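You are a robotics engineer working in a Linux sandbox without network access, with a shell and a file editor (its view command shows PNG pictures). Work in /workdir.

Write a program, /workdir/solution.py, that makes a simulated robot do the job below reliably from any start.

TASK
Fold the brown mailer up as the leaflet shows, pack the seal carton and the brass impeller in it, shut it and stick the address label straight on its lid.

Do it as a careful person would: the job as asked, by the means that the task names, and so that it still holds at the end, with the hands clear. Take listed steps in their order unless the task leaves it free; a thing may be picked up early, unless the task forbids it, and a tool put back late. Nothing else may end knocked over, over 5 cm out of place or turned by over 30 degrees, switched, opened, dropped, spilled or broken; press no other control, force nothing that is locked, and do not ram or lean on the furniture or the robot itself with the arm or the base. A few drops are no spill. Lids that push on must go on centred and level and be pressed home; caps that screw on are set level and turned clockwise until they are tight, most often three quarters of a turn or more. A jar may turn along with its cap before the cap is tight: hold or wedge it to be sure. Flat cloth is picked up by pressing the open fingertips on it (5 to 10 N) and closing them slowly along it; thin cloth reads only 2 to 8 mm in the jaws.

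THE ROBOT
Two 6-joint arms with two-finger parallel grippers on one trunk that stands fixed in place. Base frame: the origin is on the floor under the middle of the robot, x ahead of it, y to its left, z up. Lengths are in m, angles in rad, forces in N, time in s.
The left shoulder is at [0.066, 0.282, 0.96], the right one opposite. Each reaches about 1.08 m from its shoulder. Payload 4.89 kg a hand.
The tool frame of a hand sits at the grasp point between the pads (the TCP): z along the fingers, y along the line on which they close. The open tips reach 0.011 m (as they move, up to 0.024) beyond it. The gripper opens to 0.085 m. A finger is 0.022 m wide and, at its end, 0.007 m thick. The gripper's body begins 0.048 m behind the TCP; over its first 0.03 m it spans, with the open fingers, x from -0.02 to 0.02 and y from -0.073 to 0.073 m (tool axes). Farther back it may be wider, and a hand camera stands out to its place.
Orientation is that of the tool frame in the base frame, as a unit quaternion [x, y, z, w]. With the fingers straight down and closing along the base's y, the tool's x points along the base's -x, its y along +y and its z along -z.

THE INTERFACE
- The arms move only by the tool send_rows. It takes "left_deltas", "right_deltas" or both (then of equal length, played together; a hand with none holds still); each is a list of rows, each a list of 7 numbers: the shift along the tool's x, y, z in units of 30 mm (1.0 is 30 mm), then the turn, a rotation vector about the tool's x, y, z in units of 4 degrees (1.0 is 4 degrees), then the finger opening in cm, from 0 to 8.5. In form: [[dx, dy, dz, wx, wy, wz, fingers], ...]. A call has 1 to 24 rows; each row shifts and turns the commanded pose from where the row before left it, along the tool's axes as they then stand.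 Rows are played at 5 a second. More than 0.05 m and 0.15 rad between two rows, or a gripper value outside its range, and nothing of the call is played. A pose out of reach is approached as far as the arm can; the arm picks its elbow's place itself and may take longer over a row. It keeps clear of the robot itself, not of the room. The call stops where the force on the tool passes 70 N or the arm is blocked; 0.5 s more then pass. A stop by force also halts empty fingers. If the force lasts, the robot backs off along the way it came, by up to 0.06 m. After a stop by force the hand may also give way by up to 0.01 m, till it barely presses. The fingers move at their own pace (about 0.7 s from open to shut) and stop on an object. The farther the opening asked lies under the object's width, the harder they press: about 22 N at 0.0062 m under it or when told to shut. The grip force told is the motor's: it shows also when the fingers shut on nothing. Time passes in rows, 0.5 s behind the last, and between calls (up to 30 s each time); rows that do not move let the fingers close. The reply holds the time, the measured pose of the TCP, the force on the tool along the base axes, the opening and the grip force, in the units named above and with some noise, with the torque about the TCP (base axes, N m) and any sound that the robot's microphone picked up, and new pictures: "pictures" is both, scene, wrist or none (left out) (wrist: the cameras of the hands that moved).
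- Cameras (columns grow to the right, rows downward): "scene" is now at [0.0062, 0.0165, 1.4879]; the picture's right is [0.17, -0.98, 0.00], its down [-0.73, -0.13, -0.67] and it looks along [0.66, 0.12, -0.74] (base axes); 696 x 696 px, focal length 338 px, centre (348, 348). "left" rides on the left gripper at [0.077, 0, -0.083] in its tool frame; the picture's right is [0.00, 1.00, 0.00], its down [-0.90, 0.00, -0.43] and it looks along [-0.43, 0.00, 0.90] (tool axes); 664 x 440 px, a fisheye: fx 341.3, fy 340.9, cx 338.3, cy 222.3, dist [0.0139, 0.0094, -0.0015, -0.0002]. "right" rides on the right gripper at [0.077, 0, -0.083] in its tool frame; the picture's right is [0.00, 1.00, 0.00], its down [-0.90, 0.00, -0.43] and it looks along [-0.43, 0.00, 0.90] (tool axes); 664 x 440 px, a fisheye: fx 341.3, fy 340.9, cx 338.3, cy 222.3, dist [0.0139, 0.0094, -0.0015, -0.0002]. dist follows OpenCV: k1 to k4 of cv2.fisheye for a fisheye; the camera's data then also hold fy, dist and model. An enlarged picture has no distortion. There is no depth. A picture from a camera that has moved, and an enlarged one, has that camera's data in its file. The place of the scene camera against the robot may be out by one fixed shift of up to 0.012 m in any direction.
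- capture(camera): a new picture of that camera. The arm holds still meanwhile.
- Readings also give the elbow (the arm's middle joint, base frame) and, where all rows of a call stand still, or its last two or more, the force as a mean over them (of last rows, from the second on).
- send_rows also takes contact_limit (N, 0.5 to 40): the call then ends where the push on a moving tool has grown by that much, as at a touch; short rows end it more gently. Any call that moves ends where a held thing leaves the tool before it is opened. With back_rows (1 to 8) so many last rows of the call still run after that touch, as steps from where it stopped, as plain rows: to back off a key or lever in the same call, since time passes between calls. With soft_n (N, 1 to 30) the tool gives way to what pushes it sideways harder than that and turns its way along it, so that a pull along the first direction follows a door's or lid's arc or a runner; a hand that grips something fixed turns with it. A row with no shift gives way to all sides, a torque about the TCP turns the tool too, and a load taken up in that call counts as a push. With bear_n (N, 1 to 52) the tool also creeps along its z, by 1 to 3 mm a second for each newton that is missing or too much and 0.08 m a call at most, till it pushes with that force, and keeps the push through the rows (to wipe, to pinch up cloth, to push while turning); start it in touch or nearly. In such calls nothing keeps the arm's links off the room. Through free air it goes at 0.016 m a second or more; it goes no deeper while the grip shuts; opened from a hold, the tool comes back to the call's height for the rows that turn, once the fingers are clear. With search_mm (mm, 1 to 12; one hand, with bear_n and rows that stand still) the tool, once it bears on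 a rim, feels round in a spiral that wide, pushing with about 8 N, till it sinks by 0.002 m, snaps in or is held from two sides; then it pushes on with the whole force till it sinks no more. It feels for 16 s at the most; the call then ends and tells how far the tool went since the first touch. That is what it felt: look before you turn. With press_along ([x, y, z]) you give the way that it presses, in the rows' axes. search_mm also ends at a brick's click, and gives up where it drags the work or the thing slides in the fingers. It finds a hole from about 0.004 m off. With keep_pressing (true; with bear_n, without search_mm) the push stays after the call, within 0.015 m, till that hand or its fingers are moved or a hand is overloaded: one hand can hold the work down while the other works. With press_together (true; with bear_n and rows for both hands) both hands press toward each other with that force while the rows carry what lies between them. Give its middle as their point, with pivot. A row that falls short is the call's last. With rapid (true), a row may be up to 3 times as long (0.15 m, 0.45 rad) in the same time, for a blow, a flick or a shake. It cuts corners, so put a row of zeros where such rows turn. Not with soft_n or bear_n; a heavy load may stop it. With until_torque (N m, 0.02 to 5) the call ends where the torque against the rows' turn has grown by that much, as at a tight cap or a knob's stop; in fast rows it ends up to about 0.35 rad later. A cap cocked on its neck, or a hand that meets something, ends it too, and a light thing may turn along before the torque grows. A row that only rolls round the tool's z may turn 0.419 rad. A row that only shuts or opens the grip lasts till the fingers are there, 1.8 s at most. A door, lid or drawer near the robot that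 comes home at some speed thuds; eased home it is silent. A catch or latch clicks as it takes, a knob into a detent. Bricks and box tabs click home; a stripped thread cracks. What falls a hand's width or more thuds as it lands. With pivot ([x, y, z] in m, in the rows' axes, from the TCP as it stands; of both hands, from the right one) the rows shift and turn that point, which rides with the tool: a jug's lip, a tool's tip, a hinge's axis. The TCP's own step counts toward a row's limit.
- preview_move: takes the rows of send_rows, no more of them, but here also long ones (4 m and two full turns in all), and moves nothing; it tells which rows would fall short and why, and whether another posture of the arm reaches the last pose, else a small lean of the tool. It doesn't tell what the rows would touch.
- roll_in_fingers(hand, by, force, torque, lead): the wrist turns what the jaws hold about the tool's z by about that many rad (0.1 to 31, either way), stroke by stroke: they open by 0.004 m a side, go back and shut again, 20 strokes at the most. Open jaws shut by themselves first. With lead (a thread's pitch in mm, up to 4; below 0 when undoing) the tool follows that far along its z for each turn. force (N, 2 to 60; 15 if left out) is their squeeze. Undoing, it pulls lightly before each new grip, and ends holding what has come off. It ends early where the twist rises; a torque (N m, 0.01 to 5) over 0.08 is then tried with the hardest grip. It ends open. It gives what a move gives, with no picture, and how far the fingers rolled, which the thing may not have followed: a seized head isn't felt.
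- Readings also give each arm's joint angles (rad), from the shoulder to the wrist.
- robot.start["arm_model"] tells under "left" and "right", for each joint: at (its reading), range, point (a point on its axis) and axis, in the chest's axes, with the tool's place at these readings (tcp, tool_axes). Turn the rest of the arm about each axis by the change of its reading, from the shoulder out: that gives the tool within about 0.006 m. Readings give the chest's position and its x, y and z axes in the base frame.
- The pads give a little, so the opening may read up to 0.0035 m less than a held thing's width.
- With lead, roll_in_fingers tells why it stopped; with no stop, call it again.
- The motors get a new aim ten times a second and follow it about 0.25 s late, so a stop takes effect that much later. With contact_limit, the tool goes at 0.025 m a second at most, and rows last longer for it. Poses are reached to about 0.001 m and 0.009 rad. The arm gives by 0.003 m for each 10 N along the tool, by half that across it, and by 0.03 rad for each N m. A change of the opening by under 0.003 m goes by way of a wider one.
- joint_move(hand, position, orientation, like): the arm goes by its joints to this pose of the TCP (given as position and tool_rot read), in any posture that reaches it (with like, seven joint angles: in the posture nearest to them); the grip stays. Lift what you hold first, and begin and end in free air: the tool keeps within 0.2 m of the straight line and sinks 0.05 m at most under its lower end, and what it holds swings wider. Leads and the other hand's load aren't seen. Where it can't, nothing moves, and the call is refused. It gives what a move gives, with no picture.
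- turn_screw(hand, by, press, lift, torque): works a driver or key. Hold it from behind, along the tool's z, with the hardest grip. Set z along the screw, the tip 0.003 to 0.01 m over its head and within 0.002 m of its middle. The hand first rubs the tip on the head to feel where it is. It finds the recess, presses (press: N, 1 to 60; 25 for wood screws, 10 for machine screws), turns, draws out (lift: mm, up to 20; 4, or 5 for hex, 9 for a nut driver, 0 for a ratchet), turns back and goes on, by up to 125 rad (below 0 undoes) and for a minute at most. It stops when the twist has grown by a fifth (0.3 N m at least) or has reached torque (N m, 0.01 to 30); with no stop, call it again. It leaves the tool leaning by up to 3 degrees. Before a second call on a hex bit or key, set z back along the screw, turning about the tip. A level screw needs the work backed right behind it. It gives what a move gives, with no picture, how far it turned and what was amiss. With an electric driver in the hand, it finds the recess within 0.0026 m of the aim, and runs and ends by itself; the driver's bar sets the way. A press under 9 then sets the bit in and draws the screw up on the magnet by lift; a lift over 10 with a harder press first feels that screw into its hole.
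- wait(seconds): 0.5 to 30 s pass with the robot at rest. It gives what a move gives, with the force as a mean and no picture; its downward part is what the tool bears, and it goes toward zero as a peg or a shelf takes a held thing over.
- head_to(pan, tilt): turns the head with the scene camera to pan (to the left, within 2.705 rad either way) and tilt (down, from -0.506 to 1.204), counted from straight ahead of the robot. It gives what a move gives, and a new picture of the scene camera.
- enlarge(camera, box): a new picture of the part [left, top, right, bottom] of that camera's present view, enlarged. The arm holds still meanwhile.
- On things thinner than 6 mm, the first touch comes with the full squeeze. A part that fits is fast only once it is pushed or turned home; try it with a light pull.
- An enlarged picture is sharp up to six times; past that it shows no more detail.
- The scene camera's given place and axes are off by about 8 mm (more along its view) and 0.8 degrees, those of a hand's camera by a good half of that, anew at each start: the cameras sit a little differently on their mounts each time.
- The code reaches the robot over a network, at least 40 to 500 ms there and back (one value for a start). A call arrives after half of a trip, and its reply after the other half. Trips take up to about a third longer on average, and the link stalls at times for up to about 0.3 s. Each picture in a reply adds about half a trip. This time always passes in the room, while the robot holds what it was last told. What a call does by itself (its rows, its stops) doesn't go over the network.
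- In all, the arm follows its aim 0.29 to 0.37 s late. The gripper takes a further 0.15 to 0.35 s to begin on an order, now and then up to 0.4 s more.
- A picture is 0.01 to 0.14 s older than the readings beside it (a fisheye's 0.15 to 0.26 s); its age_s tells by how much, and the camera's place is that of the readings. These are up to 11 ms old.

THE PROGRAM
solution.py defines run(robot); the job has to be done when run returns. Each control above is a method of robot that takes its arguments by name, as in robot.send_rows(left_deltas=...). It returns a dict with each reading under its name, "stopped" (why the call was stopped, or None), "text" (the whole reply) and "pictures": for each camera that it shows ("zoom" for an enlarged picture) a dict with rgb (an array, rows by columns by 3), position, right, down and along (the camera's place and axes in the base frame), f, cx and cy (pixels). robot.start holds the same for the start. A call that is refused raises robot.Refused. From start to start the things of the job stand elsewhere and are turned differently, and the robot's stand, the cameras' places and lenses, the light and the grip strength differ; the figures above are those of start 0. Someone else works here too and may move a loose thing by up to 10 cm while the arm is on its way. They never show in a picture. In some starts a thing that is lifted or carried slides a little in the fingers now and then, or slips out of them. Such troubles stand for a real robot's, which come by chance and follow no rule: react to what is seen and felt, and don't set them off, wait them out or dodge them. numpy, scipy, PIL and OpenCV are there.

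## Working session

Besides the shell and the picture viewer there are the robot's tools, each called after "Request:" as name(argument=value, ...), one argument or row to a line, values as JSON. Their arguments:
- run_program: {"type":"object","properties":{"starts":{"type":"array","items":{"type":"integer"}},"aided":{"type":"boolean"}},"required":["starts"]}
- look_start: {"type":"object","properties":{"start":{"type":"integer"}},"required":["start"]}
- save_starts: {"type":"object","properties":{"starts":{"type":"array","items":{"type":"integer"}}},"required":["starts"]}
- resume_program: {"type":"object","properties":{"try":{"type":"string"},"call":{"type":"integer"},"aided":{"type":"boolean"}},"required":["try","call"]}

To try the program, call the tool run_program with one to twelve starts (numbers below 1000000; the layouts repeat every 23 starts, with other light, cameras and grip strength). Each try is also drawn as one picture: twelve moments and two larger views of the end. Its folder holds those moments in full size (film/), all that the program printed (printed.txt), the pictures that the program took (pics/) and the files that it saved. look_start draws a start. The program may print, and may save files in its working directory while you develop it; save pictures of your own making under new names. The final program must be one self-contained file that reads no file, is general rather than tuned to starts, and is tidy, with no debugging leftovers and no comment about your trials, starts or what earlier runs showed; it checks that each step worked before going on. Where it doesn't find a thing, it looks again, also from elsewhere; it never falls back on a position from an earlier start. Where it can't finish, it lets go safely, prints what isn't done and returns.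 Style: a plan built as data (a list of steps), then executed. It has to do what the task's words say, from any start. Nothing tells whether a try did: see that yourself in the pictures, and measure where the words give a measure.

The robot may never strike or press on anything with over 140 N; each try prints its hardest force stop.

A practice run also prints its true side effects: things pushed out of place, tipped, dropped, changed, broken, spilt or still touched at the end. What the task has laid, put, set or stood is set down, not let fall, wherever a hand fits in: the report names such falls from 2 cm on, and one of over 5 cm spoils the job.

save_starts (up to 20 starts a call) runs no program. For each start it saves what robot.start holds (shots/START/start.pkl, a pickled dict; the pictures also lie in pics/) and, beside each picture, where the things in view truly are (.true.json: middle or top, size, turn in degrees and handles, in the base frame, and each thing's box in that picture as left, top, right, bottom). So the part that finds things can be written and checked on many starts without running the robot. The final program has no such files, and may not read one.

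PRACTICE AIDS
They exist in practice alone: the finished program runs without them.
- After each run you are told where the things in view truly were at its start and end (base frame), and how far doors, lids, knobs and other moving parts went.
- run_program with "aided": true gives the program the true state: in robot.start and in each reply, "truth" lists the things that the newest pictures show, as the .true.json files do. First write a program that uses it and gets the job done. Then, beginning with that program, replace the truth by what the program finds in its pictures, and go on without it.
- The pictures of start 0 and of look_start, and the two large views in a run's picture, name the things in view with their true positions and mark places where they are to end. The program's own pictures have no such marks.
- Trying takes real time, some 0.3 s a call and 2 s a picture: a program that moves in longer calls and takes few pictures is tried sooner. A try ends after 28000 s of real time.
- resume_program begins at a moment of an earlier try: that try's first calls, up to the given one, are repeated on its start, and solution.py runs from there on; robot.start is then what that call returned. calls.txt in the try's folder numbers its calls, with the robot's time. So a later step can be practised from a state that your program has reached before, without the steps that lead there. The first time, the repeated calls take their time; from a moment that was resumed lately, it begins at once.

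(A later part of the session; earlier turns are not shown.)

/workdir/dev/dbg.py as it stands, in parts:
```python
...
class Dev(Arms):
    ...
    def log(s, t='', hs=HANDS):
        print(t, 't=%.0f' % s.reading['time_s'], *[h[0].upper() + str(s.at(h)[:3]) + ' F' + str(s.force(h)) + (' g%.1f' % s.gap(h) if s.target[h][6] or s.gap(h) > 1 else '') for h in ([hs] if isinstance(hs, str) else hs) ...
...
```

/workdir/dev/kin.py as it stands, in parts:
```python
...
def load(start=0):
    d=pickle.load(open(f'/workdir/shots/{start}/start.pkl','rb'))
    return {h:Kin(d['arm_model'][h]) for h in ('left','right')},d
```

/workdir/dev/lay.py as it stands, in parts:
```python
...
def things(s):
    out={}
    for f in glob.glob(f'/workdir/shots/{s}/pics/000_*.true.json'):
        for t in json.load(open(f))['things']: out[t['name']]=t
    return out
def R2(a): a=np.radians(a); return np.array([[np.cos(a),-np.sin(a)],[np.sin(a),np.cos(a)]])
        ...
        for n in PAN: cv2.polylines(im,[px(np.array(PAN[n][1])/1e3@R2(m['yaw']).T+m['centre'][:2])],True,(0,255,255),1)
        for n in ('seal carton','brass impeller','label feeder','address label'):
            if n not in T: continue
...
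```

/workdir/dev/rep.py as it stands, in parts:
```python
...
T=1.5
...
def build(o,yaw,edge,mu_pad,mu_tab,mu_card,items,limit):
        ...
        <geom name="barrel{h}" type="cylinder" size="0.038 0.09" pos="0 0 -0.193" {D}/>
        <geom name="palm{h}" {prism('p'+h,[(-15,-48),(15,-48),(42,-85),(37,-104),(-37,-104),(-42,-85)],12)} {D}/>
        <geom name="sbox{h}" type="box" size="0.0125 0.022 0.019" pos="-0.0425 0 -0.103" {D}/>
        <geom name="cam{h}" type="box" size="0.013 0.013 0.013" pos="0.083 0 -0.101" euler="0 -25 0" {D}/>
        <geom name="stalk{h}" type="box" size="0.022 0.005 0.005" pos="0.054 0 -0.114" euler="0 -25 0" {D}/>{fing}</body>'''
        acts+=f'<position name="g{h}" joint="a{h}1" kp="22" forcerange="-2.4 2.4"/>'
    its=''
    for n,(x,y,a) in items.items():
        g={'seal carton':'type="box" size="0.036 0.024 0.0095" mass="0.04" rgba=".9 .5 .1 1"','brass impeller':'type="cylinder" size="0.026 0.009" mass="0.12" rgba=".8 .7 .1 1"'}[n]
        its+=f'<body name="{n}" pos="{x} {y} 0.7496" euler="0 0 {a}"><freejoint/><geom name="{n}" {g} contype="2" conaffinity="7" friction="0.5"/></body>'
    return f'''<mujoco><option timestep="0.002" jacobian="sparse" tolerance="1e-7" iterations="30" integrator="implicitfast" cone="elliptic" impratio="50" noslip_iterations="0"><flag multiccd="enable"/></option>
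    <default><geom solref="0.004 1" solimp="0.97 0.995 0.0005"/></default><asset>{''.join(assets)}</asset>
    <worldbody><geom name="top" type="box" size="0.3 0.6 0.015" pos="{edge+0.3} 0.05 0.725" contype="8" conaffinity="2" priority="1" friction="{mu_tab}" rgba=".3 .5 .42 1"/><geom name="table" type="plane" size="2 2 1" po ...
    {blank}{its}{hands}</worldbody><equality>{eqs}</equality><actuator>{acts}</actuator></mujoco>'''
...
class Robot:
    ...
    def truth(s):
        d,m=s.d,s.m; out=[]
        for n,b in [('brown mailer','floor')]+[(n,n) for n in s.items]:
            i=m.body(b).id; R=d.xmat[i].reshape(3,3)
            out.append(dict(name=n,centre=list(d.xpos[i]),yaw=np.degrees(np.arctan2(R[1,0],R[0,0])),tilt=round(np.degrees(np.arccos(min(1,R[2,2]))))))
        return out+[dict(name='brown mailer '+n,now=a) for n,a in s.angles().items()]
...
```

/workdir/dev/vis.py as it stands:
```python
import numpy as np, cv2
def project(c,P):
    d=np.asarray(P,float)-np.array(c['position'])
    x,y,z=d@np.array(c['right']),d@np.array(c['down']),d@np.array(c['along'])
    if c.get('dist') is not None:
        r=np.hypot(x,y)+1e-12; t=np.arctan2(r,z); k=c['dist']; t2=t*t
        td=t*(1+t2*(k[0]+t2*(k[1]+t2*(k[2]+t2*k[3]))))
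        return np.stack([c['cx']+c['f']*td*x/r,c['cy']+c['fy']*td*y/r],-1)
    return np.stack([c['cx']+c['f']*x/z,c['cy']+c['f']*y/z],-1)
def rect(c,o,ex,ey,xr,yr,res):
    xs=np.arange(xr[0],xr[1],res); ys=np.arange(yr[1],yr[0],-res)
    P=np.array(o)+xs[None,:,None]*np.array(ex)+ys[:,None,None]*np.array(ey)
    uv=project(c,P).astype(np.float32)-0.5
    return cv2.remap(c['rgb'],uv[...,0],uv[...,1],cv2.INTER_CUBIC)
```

```bash
cd /workdir/dev; sed -n 150,260p rep.py | cut -c1-240; python3 lay.py | sed "s/'//g; s/brown ma/M/; s/seal car/C/; s/brass im/I/; s/label fe/F/"
```

```text
        for h in HS:
            k=s.K[h]; k.q,e=k.ik(*s.cmd[h])
            if e>0.001 and (s.calls,h) not in s.warned: s.warned.add((s.calls,h)); print('  REACH',h,s.cmd[h][0].round(3),k.q.round(2),'%.3f'%e)
        C={h:s.K[h].caps(s.K[h].q) for h in HS}
        c=min(segd(a,b,c,d)-r-q+0.015*(i>4 or j>4) for i,(a,b,r) in enumerate(C['left']) for j,(c,d,q) in enumerate(C['right']))
        if c<0.03 and (s.calls,'c') not in s.warned: s.warned.add((s.calls,'c')); print('  ARMS CLOSE %.3f'%c)
        for h in HS:
            lo=min(min(a[2],b[2])-r if max(a[0],b[0])>0.50 else 1 for a,b,r in C[h][:4])
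            if lo<0.80 and (s.calls,'t') not in s.warned: s.warned.add((s.calls,'t')); print('  ARM LOW',h,'%.3f'%lo)
    def send_rows(s,left_deltas=None,right_deltas=None,contact_limit=None,bear_n=None,press_along=None,keep_pressing=False,pictures=None,press_together=False):
        rows={h:np.array(r,float) for h,r in zip(HS,(left_deltas,right_deltas)) if r is not None}; s.calls+=1
        for r in rows.values():
            assert 1<=len(r)<=24 and np.linalg.norm(r[:,:3],axis=1).max()*0.03<=0.0501 and r[:,6].min()>=0 and r[:,6].max()<=8.5
            assert all(np.linalg.norm(x[3:6])*np.radians(4)<=(0.419 if not np.any(x[:5]) else 0.1501) for x in r)
        for h in rows: s.keep.pop(h,None)
        s.tick(0.12); F0={h:s.Ff[h].copy() for h in HS}; stop=None
        for i in range(len(next(iter(rows.values())))):
            n=10
            if contact_limit: n=max(10,int(max(np.linalg.norm(r[i,:3])*0.03 for r in rows.values())/0.025/0.02))
            if all(not np.any(r[i,:6]) for r in rows.values()): n=max(n,int(max(abs(r[i,6]/100-s.g[h]) for h,r in rows.items())/0.0024+10*any(abs(r[i,6]/100-s.g[h])>1e-4 for h,r in rows.items())))
            dp={h:s.cmd[h][1]@r[i,:3]*0.03/n for h,r in rows.items()}
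            for j in range(n):
                for h,r in rows.items():
                    s.g[h]=r[i,6]/100; s.cmd[h][0]=s.cmd[h][0]+dp[h]; s.cmd[h][1]=s.cmd[h][1]@rv(np.radians(4)*r[i,3:6]/n)
                    if bear_n:
                        u=s.cmd[h][1]@(np.array(press_along) if press_along else [0,0,1.]); miss=bear_n+s.Ff[h]@u
                        s.cmd[h][0]=s.cmd[h][0]+u*np.clip(miss*0.0009,-0.016,0.016)*0.02
                s.tick()
                for h in HS:
                    s.peak=max(s.peak,np.linalg.norm(s.Ff[h]))
                    if np.linalg.norm(s.Ff[h])>70: stop=f'stopped ({h} hand): the force on the tool passed its limit'
                    if contact_limit and h in rows and np.any(dp[h]) and -(s.Ff[h]-F0[h])@dp[h]/np.linalg.norm(dp[h])>contact_limit: stop=f'stopped ({h} hand): the force on the tool changed by as much as was asked'
                if stop: break
            s.check()
            if stop: break
        if stop:
            for h in HS:
                if h not in s.keep or 'limit' in stop: s.cmd[h][0]=s.pose(h)[0]+0; s.hist[h]=[(s.cmd[h][0].copy(),s.cmd[h][1].copy())]*10; s.aim[h][0]=s.cmd[h][0].copy()
        s.tick(0.5); r=None
        if bear_n:
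            for h in rows:
                if keep_pressing: s.keep[h]=1
                else:
                    u=s.cmd[h][1]@(np.array(press_along) if press_along else [0,0,1.]); r=s.reply(stop); s.cmd[h][0]=s.cmd[h][0]-u*((s.cmd[h][0]-s.pose(h)[0])@u)*0.7
        r=r or s.reply(stop); s.tick(0.12); return r
    def wait(s,seconds): s.tick(seconds); return s.reply(None)
    def __getstate__(s): return dict(s.__dict__)
    def polys(s):
        m,d=s.m,s.d
        if not hasattr(s,'faces'):
            s.faces=[]
                z=m.geom_size[g]; t=m.geom_type[g]
                if t==0: continue
                if t==7: i=m.geom_dataid[g]; V=m.mesh_vert[m.mesh_vertadr[i]:m.mesh_vertadr[i]+m.mesh_vertnum[i]].astype(float)
                elif t==6: V=np.array([(a,b,c) for a in (-1,1) for b in (-1,1) for c in (-1,1)])*z
                else: V=np.array([(z[0]*np.cos(a),z[0]*np.sin(a),c*z[1]) for a in np.arange(14)*np.pi/7 for c in (-1,1)])
                for e in np.unique(ConvexHull(V).equations.round(4),axis=0):
                    P=V[np.abs(V@e[:3]+e[3])<1.5e-4]
                    if len(P)>2: s.faces.append((g,P,e[:3]))
        for g,P,n in s.faces:
            R=d.geom_xmat[g].reshape(3,3); yield P@R.T+d.geom_xpos[g],R@n,m.geom_rgba[g]
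    def draw(s,c,az=180,el=35,S=440,width=0.44):
        a,e=np.radians([az,el]); v=np.array([np.cos(a)*np.cos(e),np.sin(a)*np.cos(e),np.sin(e)]); r=np.array([-np.sin(a),np.cos(a),0]); u=np.cross(v,r); k=S/width
        im=np.full((S,S,3),235,np.uint8); Z=np.full((S,S),-9.); yy,xx=np.mgrid[:S,:S]
        for P,n,col in s.polys():
            if n@v<0.01: continue
            Q=P-c; uv=cv2.convexHull(np.c_[S/2+k*Q@r,S/2-k*Q@u].round().astype(np.int32))
            x,y,w,h=cv2.boundingRect(uv); x0,y0,x1,y1=max(x,0),max(y,0),min(x+w,S),min(y+h,S)
            if x0>=x1 or y0>=y1: continue
            M=np.zeros((y1-y0,x1-x0),np.uint8); cv2.fillConvexPoly(M,uv-[x0,y0],1); cv2.polylines(M,[uv-[x0,y0]],True,2)
            z=np.clip((Q[0]@n-(xx[y0:y1,x0:x1]-S/2)/k*(r@n)+(yy[y0:y1,x0:x1]-S/2)/k*(u@n))/(n@v),(Q@v).min(),(Q@v).max())
            ok=(M>0)&(z>Z[y0:y1,x0:x1]); Z[y0:y1,x0:x1][ok]=z[ok]; cc=255*col[2::-1]*(0.7+0.3*n@[-0.5,0.3,0.8])
            im[y0:y1,x0:x1][ok&(M==1)]=cc; im[y0:y1,x0:x1][ok&(M==2)]=cc*0.5
        return im
    def shot(s,name,c,**k):
        im=s.draw(np.array(c),**k); cv2.putText(im,name,(4,18),0,0.6,(0,0,200),2); s.frames.append(im)
    def save(s,f='/tmp/a.png',cols=4,pick=None):
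        ims=[s.frames[i] for i in pick if i<len(s.frames)] if pick else list(s.frames); cols=min(cols,len(ims))
        while len(ims)%cols: ims.append(np.zeros_like(ims[0]))
        cv2.imwrite(f,np.vstack([np.hstack(ims[i:i+cols]) for i in range(0,len(ims),cols)]))
0 (M, [0.724, 0.101], -103.0) (C, [0.834, -0.19], -50.0) (I, [0.728, -0.191], 21.0) (F, [0.891, 0.387], -76.0)
1 (M, [0.743, 0.005], -83.0) (C, [0.834, -0.328], -110.0) (I, [0.967, -0.136], 139.0) (F, [0.723, 0.353], -89.0)
2 (M, [0.758, 0.015], -73.0) (C, [0.905, -0.262], -24.0) (I, [0.919, -0.128], 53.0)
3 (M, [0.81, 0.042], 32.0) (C, [0.847, -0.25], 97.0) (I, [0.933, -0.304], -60.0)
4 (M, [0.745, 0.057], -92.0) (C, [0.825, -0.208], -134.0) (I, [0.919, -0.165], 149.0) (F, [0.798, 0.407], -110.0)
5 (M, [0.69, 0.036], -89.0) (C, [0.965, -0.21], -89.0) (I, [0.783, -0.242], 85.0) (F, [0.922, 0.284], -57.0)
6 (M, [0.746, 0.055], -87.0) (C, [0.942, -0.162], -74.0) (I, [0.843, -0.25], -80.0)
7 (M, [0.718, 0.066], -94.0) (C, [0.766, -0.3], 39.0) (I, [0.911, -0.233], 105.0)
8 (M, [0.759, -0.02], -110.0) (C, [0.713, -0.35], -28.0) (I, [0.877, -0.265], -136.0)
9 (M, [0.729, 0.074], -101.0) (C, [0.762, -0.312], -167.0) (I, [0.876, -0.177], 13.0) (F, [0.892, 0.349], -105.0)
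10 (M, [0.782, 0.18], -55.0) (C, [0.758, -0.165], 72.0) (I, [0.938, -0.155], -57.0) (F, [0.783, 0.487], -100.0)
11 (M, [0.725, 0.133], -55.0) (C, [0.802, -0.185], 27.0) (I, [0.66, -0.09], 131.0) (F, [0.858, 0.487], -95.0)
12 (M, [0.741, -0.012], -84.0) (C, [0.832, -0.349], -5.0) (I, [0.912, -0.222], 125.0)
13 (M, [0.827, 0.164], 139.0) (C, [0.842, -0.196], 149.0) (I, [0.948, -0.096], 114.0) (F, [0.931, 0.45], -68.0)
14 (M, [0.763, 0.099], -108.0) (C, [0.73, -0.261], 135.0) (I, [0.88, -0.184], -67.0) (F, [0.805, 0.454], -66.0)
15 (M, [0.867, -0.032], 124.0) (C, [0.655, -0.312], 140.0) (I, [0.822, -0.3], -78.0)
16 (M, [0.796, 0.183], -87.0) (C, [0.688, -0.203], 128.0) (I, [0.876, -0.124], 170.0)
17 (M, [0.731, 0.057], -77.0) (C, [0.959, -0.168], -59.0) (I, [0.749, -0.253], -168.0)
18 (M, [0.758, 0.025], -73.0) (C, [0.719, -0.257], 97.0) (I, [0.966, -0.206], 147.0)
19 (M, [0.742, 0.029], -86.0) (C, [0.746, -0.303], 97.0) (I, [0.874, -0.303], 55.0)
```

View /tmp/a.png

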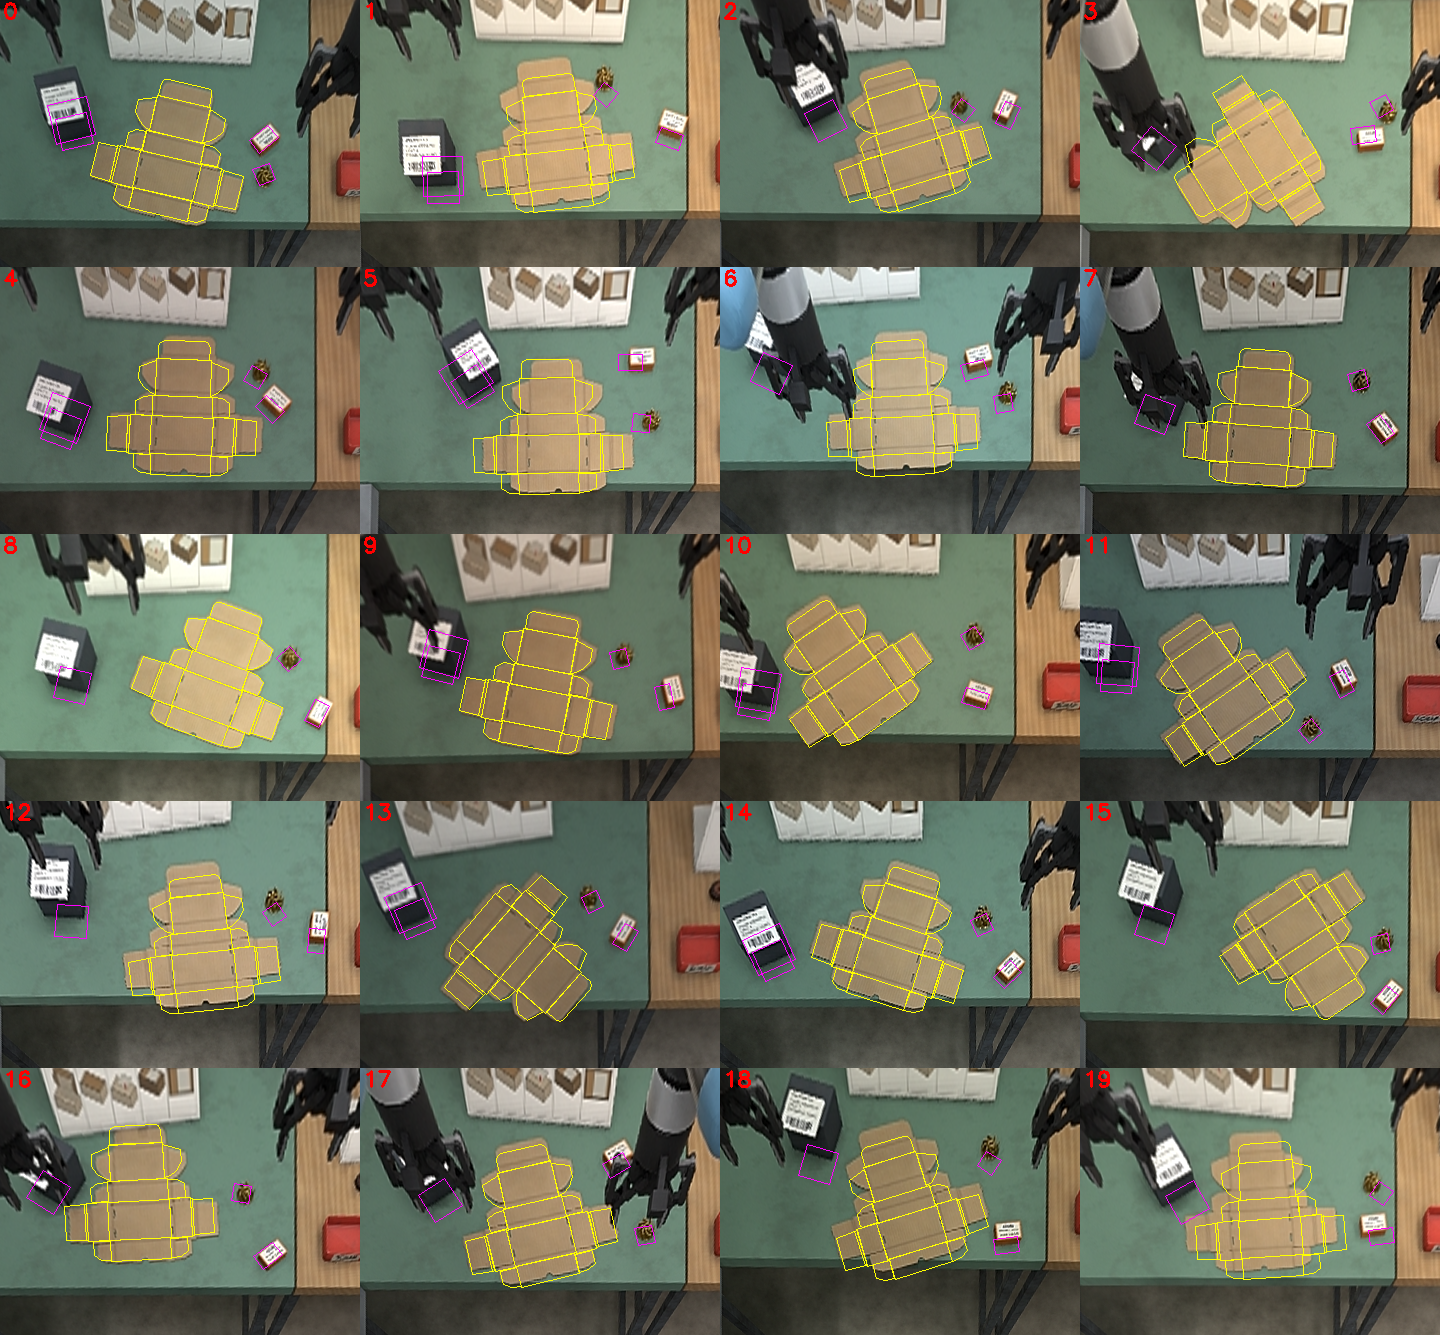

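```bash
cd /workdir; cat runs/044_start0/pics/$(ls runs/044_start0/pics | grep zoom.json | head -1); echo; cat shots/0/pics/000_scene.json; echo; cat shots/0/pics/000_left.json; echo; python3 - <<'E'
import sys,pickle,numpy as np,cv2
sys.path.insert(0,'dev')
from vis import *
ims=[]
for s in (1,6,9,11,13,16):
    d=pickle.load(open(f'shots/{s}/start.pkl','rb')); c=d['pictures']['scene']
    ims.append(rect(c,(0,0,0.74),(0,-1,0),(1,0,0),(-0.5,0.4),(0.50,0.70),0.00125)[:,:,::-1])
cv2.imwrite('/tmp/a.png',np.vstack([np.hstack(ims[i:i+2]) for i in (0,2,4)]))
for s in range(20):
    d=pickle.load(open(f'shots/{s}/start.pkl','rb')); print(s,np.round(d['head pan, tilt'],2),d['chest position'],np.round(d['left_position'],2),np.round(d['right_position'],2))
E
```

```text
{"position": [0.0062, 0.0165, 1.4879], "right": [0.1753, -0.9845, 0.0], "down": [-0.7334, -0.1306, -0.6671], "along": [0.6568, 0.1169, -0.7449], "f": 1567.5, "cx": 278.4, "cy": 547.5, "age_s": 0.129}
{"position": [0.0062, 0.0165, 1.4879], "right": [0.1749, -0.9846, 0.0], "down": [-0.7335, -0.1303, -0.6671], "along": [0.6569, 0.1167, -0.7449], "f": 337.8, "cx": 348.0, "cy": 348.0, "age_s": 0.138}
{"position": [0.5818, 0.3094, 1.1314], "right": [-0.0007, 1.0, -0.0013], "down": [0.9031, 0.0012, 0.4293], "along": [0.4293, -0.0009, -0.9031], "f": 341.3, "cx": 338.3, "cy": 222.3, "fy": 340.9, "dist": [0.0139, 0.0094, -0.0015, -0.0002], "model": "fisheye", "age_s": 0.16}
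0 [0.18 0.84] [-0.0001, 0.0, 0.96] [0.66 0.31 1.05] [ 0.52 -0.21  1.06]
1 [-0.02  0.82] [0.0, 0.0001, 0.9598] [0.71 0.24 0.99] [ 0.64 -0.31  1.07]
2 [-0.03  0.64] [-0.0002, -0.0001, 0.96] [0.58 0.18 1.04] [ 0.67 -0.29  1.04]
3 [0.08 0.83] [0.0, -0.0001, 0.9601] [0.51 0.23 1.01] [ 0.61 -0.28  0.99]
4 [0.14 0.86] [-0.0001, 0.0001, 0.9601] [0.64 0.34 1.07] [ 0.62 -0.27  1.05]
5 [0.1  0.68] [0.0001, -0.0, 0.9601] [0.66 0.31 1.03] [ 0.66 -0.23  1.02]
6 [0.09 0.86] [-0.0001, -0.0001, 0.9602] [0.52 0.2  0.99] [ 0.61 -0.2   1.  ]
7 [0.03 0.78] [0.0001, -0.0, 0.9601] [0.52 0.2  1.01] [ 0.72 -0.33  1.  ]
8 [0.05 0.66] [0.0001, 0.0, 0.9602] [0.58 0.16 1.08] [ 0.65 -0.38  1.08]
9 [0.15 0.57] [-0.0, -0.0001, 0.9599] [0.62 0.3  1.  ] [ 0.69 -0.26  1.03]
10 [0.12 0.74] [0.0, 0.0001, 0.9601] [0.62 0.4  0.98] [ 0.61 -0.22  1.07]
11 [0.2  0.78] [-0.0002, 0.0001, 0.9601] [0.68 0.39 1.06] [ 0.55 -0.09  1.05]
12 [0.03 0.74] [0.0001, -0.0, 0.96] [0.61 0.21 1.06] [ 0.65 -0.26  1.08]
13 [0.13 0.94] [-0.0003, 0.0002, 0.96] [0.64 0.45 1.04] [ 0.41 -0.57  1.1 ]
14 [0.14 0.56] [0.0001, 0.0002, 0.96] [0.68 0.41 1.03] [ 0.6  -0.24  1.02]
15 [0.07 0.78] [-0.0001, -0.0001, 0.9601] [0.61 0.18 1.05] [ 0.62 -0.39  1.03]
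16 [0.1  0.77] [-0.0001, -0.0, 0.9599] [0.54 0.31 1.03] [ 0.62 -0.18  1.04]
17 [0.08 0.81] [0.0003, 0.0, 0.9601] [0.55 0.23 1.  ] [ 0.54 -0.16  0.98]
18 [0.05 0.73] [0.0, -0.0002, 0.96] [0.64 0.32 0.98] [ 0.59 -0.26  1.02]
19 [0.   0.76] [0.0001, 0.0, 0.9599] [0.51 0.24 1.07] [ 0.71 -0.3   0.99]
```

View /tmp/a.png

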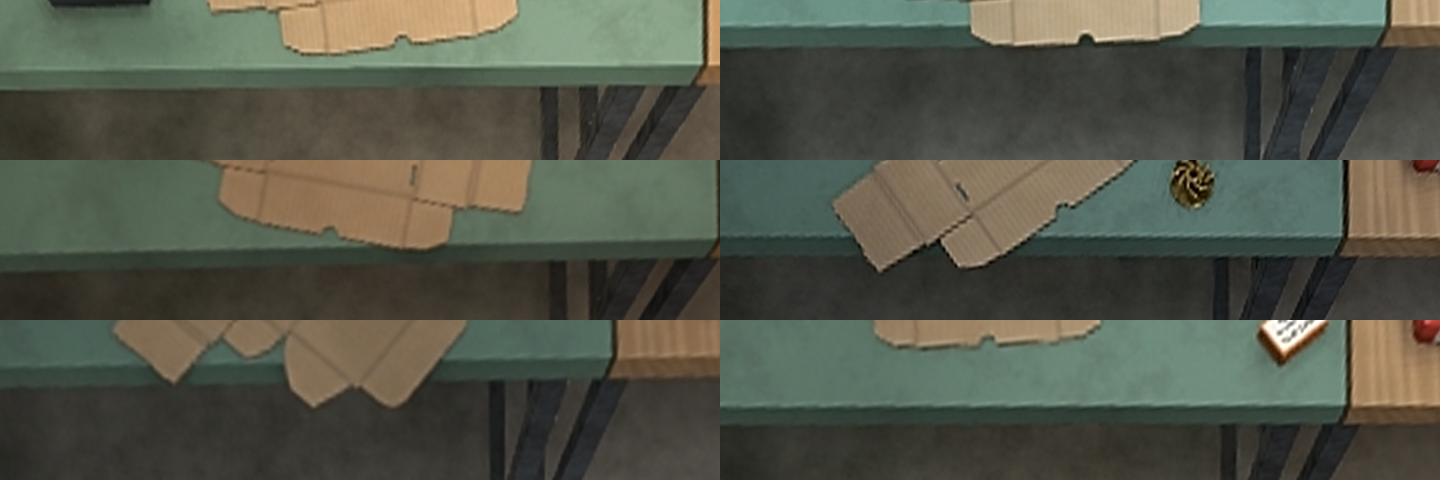

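```bash
cd /workdir/dev; python3 - <<'E'
import pickle,numpy as np,cv2
from vis import *
from lay import things,R2
np.set_printoptions(precision=2,suppress=True,linewidth=200)
def ch(p): p=np.log(p.astype(float)+2); return np.stack([p[...,0]-p[...,1],p[...,2]-p[...,1]],-1)
for s in range(20):
    d=pickle.load(open(f'../shots/{s}/start.pkl','rb')); T=things(s); m=T['brown mailer']; out=[]
    for cam in ('scene','left','right'):
        c=d['pictures'][cam]; im=c['rgb']; C=ch(cv2.blur(im,(3,3)))
        g=(C[...,0]<-0.12)&(C[...,1]<0.12)&(C[...,0]+C[...,1]<-0.15)&(im[...,1]>35); t=np.median(C[g],0)
        P=np.array([(x,y) for x in range(-60,61,10) for y in range(-80,200,10)])/1e3@R2(m['yaw']).T+m['centre'][:2]
        uv=project(c,np.c_[P,np.full(len(P),.743)]).astype(int); ok=(uv>0).all(1)&(uv[:,0]<im.shape[1])&(uv[:,1]<im.shape[0]); uv=uv[ok]
        k=C[uv[:,1],uv[:,0]]; k=k[k[:,0]-t[0]>0.38]
        out.append('%s t%s G%3d card%s'%(cam[0],t,np.median(im[g][:,1]),np.median(k,0)-t if len(k)>10 else ''))
    print(s,*out,sep=' | ')
E
```

```text
0 | s t[-0.28 -0.13] G100 card[ 0.41 -0.14] | l t[-0.27 -0.12] G128 card[ 0.39 -0.13] | r t[-0.23 -0.13] G173 card
1 | s t[-0.19 -0.19] G136 card[ 0.4  -0.13] | l t[-0.19 -0.16] G175 card | r t[-0.14 -0.18] G175 card
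2 | s t[-0.23 -0.14] G116 card[ 0.4  -0.13] | l t[-0.23 -0.12] G144 card[ 0.38 -0.12] | r t[-0.19 -0.12] G137 card
numpy/_core/fromnumeric.py:3860: RuntimeWarning: Mean of empty slice.
  return _methods._mean(a, axis=axis, dtype=dtype,
numpy/_core/_methods.py:136: RuntimeWarning: invalid value encountered in divide
  ret = um.true_divide(
numpy/_core/_methods.py:144: RuntimeWarning: invalid value encountered in scalar divide
  ret = ret.dtype.type(ret / rcount)
Traceback (most recent call last):
  File "<stdin>", line 14, in <module>
ValueError: cannot convert float NaN to integer
```

```bash
cd /workdir/dev; python3 - <<'E' 2>&1 | grep -v -i warn
import pickle,numpy as np,cv2
from vis import *
from lay import things,R2
np.set_printoptions(precision=2,suppress=True,linewidth=200)
def ch(p): p=np.log(p.astype(float)+2); return np.stack([p[...,0]-p[...,1],p[...,2]-p[...,1]],-1)
for s in range(20):
    d=pickle.load(open(f'../shots/{s}/start.pkl','rb')); T=things(s); m=T['brown mailer']; out=[]
    for cam in ('scene','left'):
        c=d['pictures'][cam]; im=c['rgb']; C=ch(cv2.blur(im,(3,3)))
        P=np.array([(x,y,.74) for x in np.arange(.62,1.05,.01) for y in np.arange(-.3,.55,.01)]); uv=project(c,P).astype(int); ok=(uv>0).all(1)&(uv[:,0]<im.shape[1])&(uv[:,1]<im.shape[0]); uv=uv[ok]
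        k=C[uv[:,1],uv[:,0]]; G=im[uv[:,1],uv[:,0],1]; k=k[G>45]; G=G[G>45]; g=k.sum(1)+k[:,0]<np.percentile(k.sum(1)+k[:,0],40); t=np.median(k[g],0)
        P=np.array([(x,y) for x in range(-60,61,10) for y in range(-80,200,10)])/1e3@R2(m['yaw']).T+m['centre'][:2]
        uv=project(c,np.c_[P,np.full(len(P),.743)]).astype(int); ok=(uv>0).all(1)&(uv[:,0]<im.shape[1])&(uv[:,1]<im.shape[0]); uv=uv[ok]
        k=C[uv[:,1],uv[:,0]]; k=k[k[:,0]-t[0]>0.33]
        dark=C[(im.max(2)<60)&(im.min(2)>20)]; white=C[(im.min(2)>170)&(im.max(2)<250)]
        out.append('%s t%s G%3d card%s'%(cam[0],t,np.median(G[g]),np.median(k,0)-t if len(k)>10 else '')+(' dark%s white%s'%(np.median(dark,0)-t,np.median(white,0)-t if len(white) else '') if cam=='scene' else ''))
    print(s,*out,sep=' | ')
E
```

```text
0 | s t[-0.29 -0.13] G107 card[ 0.41 -0.14] dark[0.23 0.16] white[0.25 0.12] | l t[-0.27 -0.12] G135 card[ 0.39 -0.13]
1 | s t[-0.19 -0.19] G134 card[ 0.39 -0.12] dark[0.22 0.12] white[0.23 0.12] | l t[-0.19 -0.17] G175 card[ 0.36 -0.11]
2 | s t[-0.22 -0.14] G122 card[ 0.4  -0.13] dark[0.22 0.07] white[0.24 0.11] | l t[-0.23 -0.12] G146 card[ 0.38 -0.12]
3 | s t[-0.19 -0.2 ] G150 card[ 0.38 -0.13] dark[0.22 0.12] white[0.22 0.12] | l t[-0.19 -0.16] G168 card[ 0.35 -0.12]
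4 | s t[-0.21 -0.12] G103 card[ 0.42 -0.13] dark[0.24 0.15] white[0.25 0.11] | l t[-0.24 -0.11] G118 card[ 0.4  -0.14]
5 | s t[-0.22 -0.13] G125 card[ 0.4  -0.13] dark[0.22 0.13] white[0.24 0.11] | l t[-0.2  -0.18] G135 card[ 0.39 -0.13]
6 | s t[-0.28 -0.09] G147 card[ 0.39 -0.12] dark[0.22 0.1 ] white[0.24 0.1 ] | l t[-0.26 -0.08] G173 card[ 0.35 -0.12]
7 | s t[-0.24 -0.15] G100 card[ 0.42 -0.13] dark[0.24 0.16] white[0.24 0.14] | l t[-0.15 -0.2 ] G138 card[ 0.39 -0.13]
8 | s t[-0.26 -0.17] G153 card[ 0.39 -0.11] dark[0.22 0.11] white[0.24 0.11] | l t[-0.19 -0.19] G176 card[ 0.37 -0.12]
9 | s t[-0.17 -0.18] G103 card[ 0.41 -0.14] dark[0.24 0.11] white[0.24 0.12] | l t[-0.25 -0.13] G137 card[ 0.39 -0.13]
10 | s t[-0.17 -0.2 ] G135 card[ 0.38 -0.14] dark[0.22 0.13] white[0.22 0.12] | l t[-0.16 -0.19] G189 card[ 0.36 -0.12]
11 | s t[-0.27 -0.07] G112 card[ 0.41 -0.14] dark[0.23 0.16] white[0.25 0.11] | l t[-0.24 -0.08] G139 card[ 0.39 -0.13]
12 | s t[-0.24 -0.11] G135 card[ 0.4  -0.12] dark[0.24 0.11] white[0.24 0.11] | l t[-0.2  -0.13] G149 card[ 0.38 -0.12]
13 | s t[-0.25 -0.12] G 95 card[ 0.42 -0.13] dark[0.25 0.15] white[0.26 0.09] | l t[-0.28 -0.09] G121 card[ 0.4  -0.14]
14 | s t[-0.28 -0.12] G121 card[ 0.4  -0.14] dark[0.22 0.12] white[0.24 0.11] | l t[-0.22 -0.14] G154 card[ 0.38 -0.13]
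15 | s t[-0.25 -0.15] G116 card[ 0.4  -0.14] dark[0.23 0.15] white[0.24 0.12] | l t[-0.22 -0.18] G114 card[ 0.4  -0.12]
16 | s t[-0.24 -0.13] G135 card[ 0.4  -0.14] dark[0.24 0.16] white[0.24 0.11] | l t[-0.2  -0.11] G154 card[ 0.37 -0.13]
17 | s t[-0.23 -0.13] G114 card[ 0.4  -0.14] dark[0.23 0.16] white[0.24 0.11] | l t[-0.26 -0.13] G139 card[ 0.39 -0.12]
18 | s t[-0.25 -0.18] G106 card[ 0.4  -0.14] dark[0.23 0.15] white[0.25 0.12] | l t[-0.26 -0.16] G124 card[ 0.39 -0.13]
19 | s t[-0.22 -0.16] G135 card[ 0.39 -0.13] dark[0.22 0.13] white[0.24 0.12] | l t[-0.21 -0.11] G152 card[ 0.36 -0.12]
```

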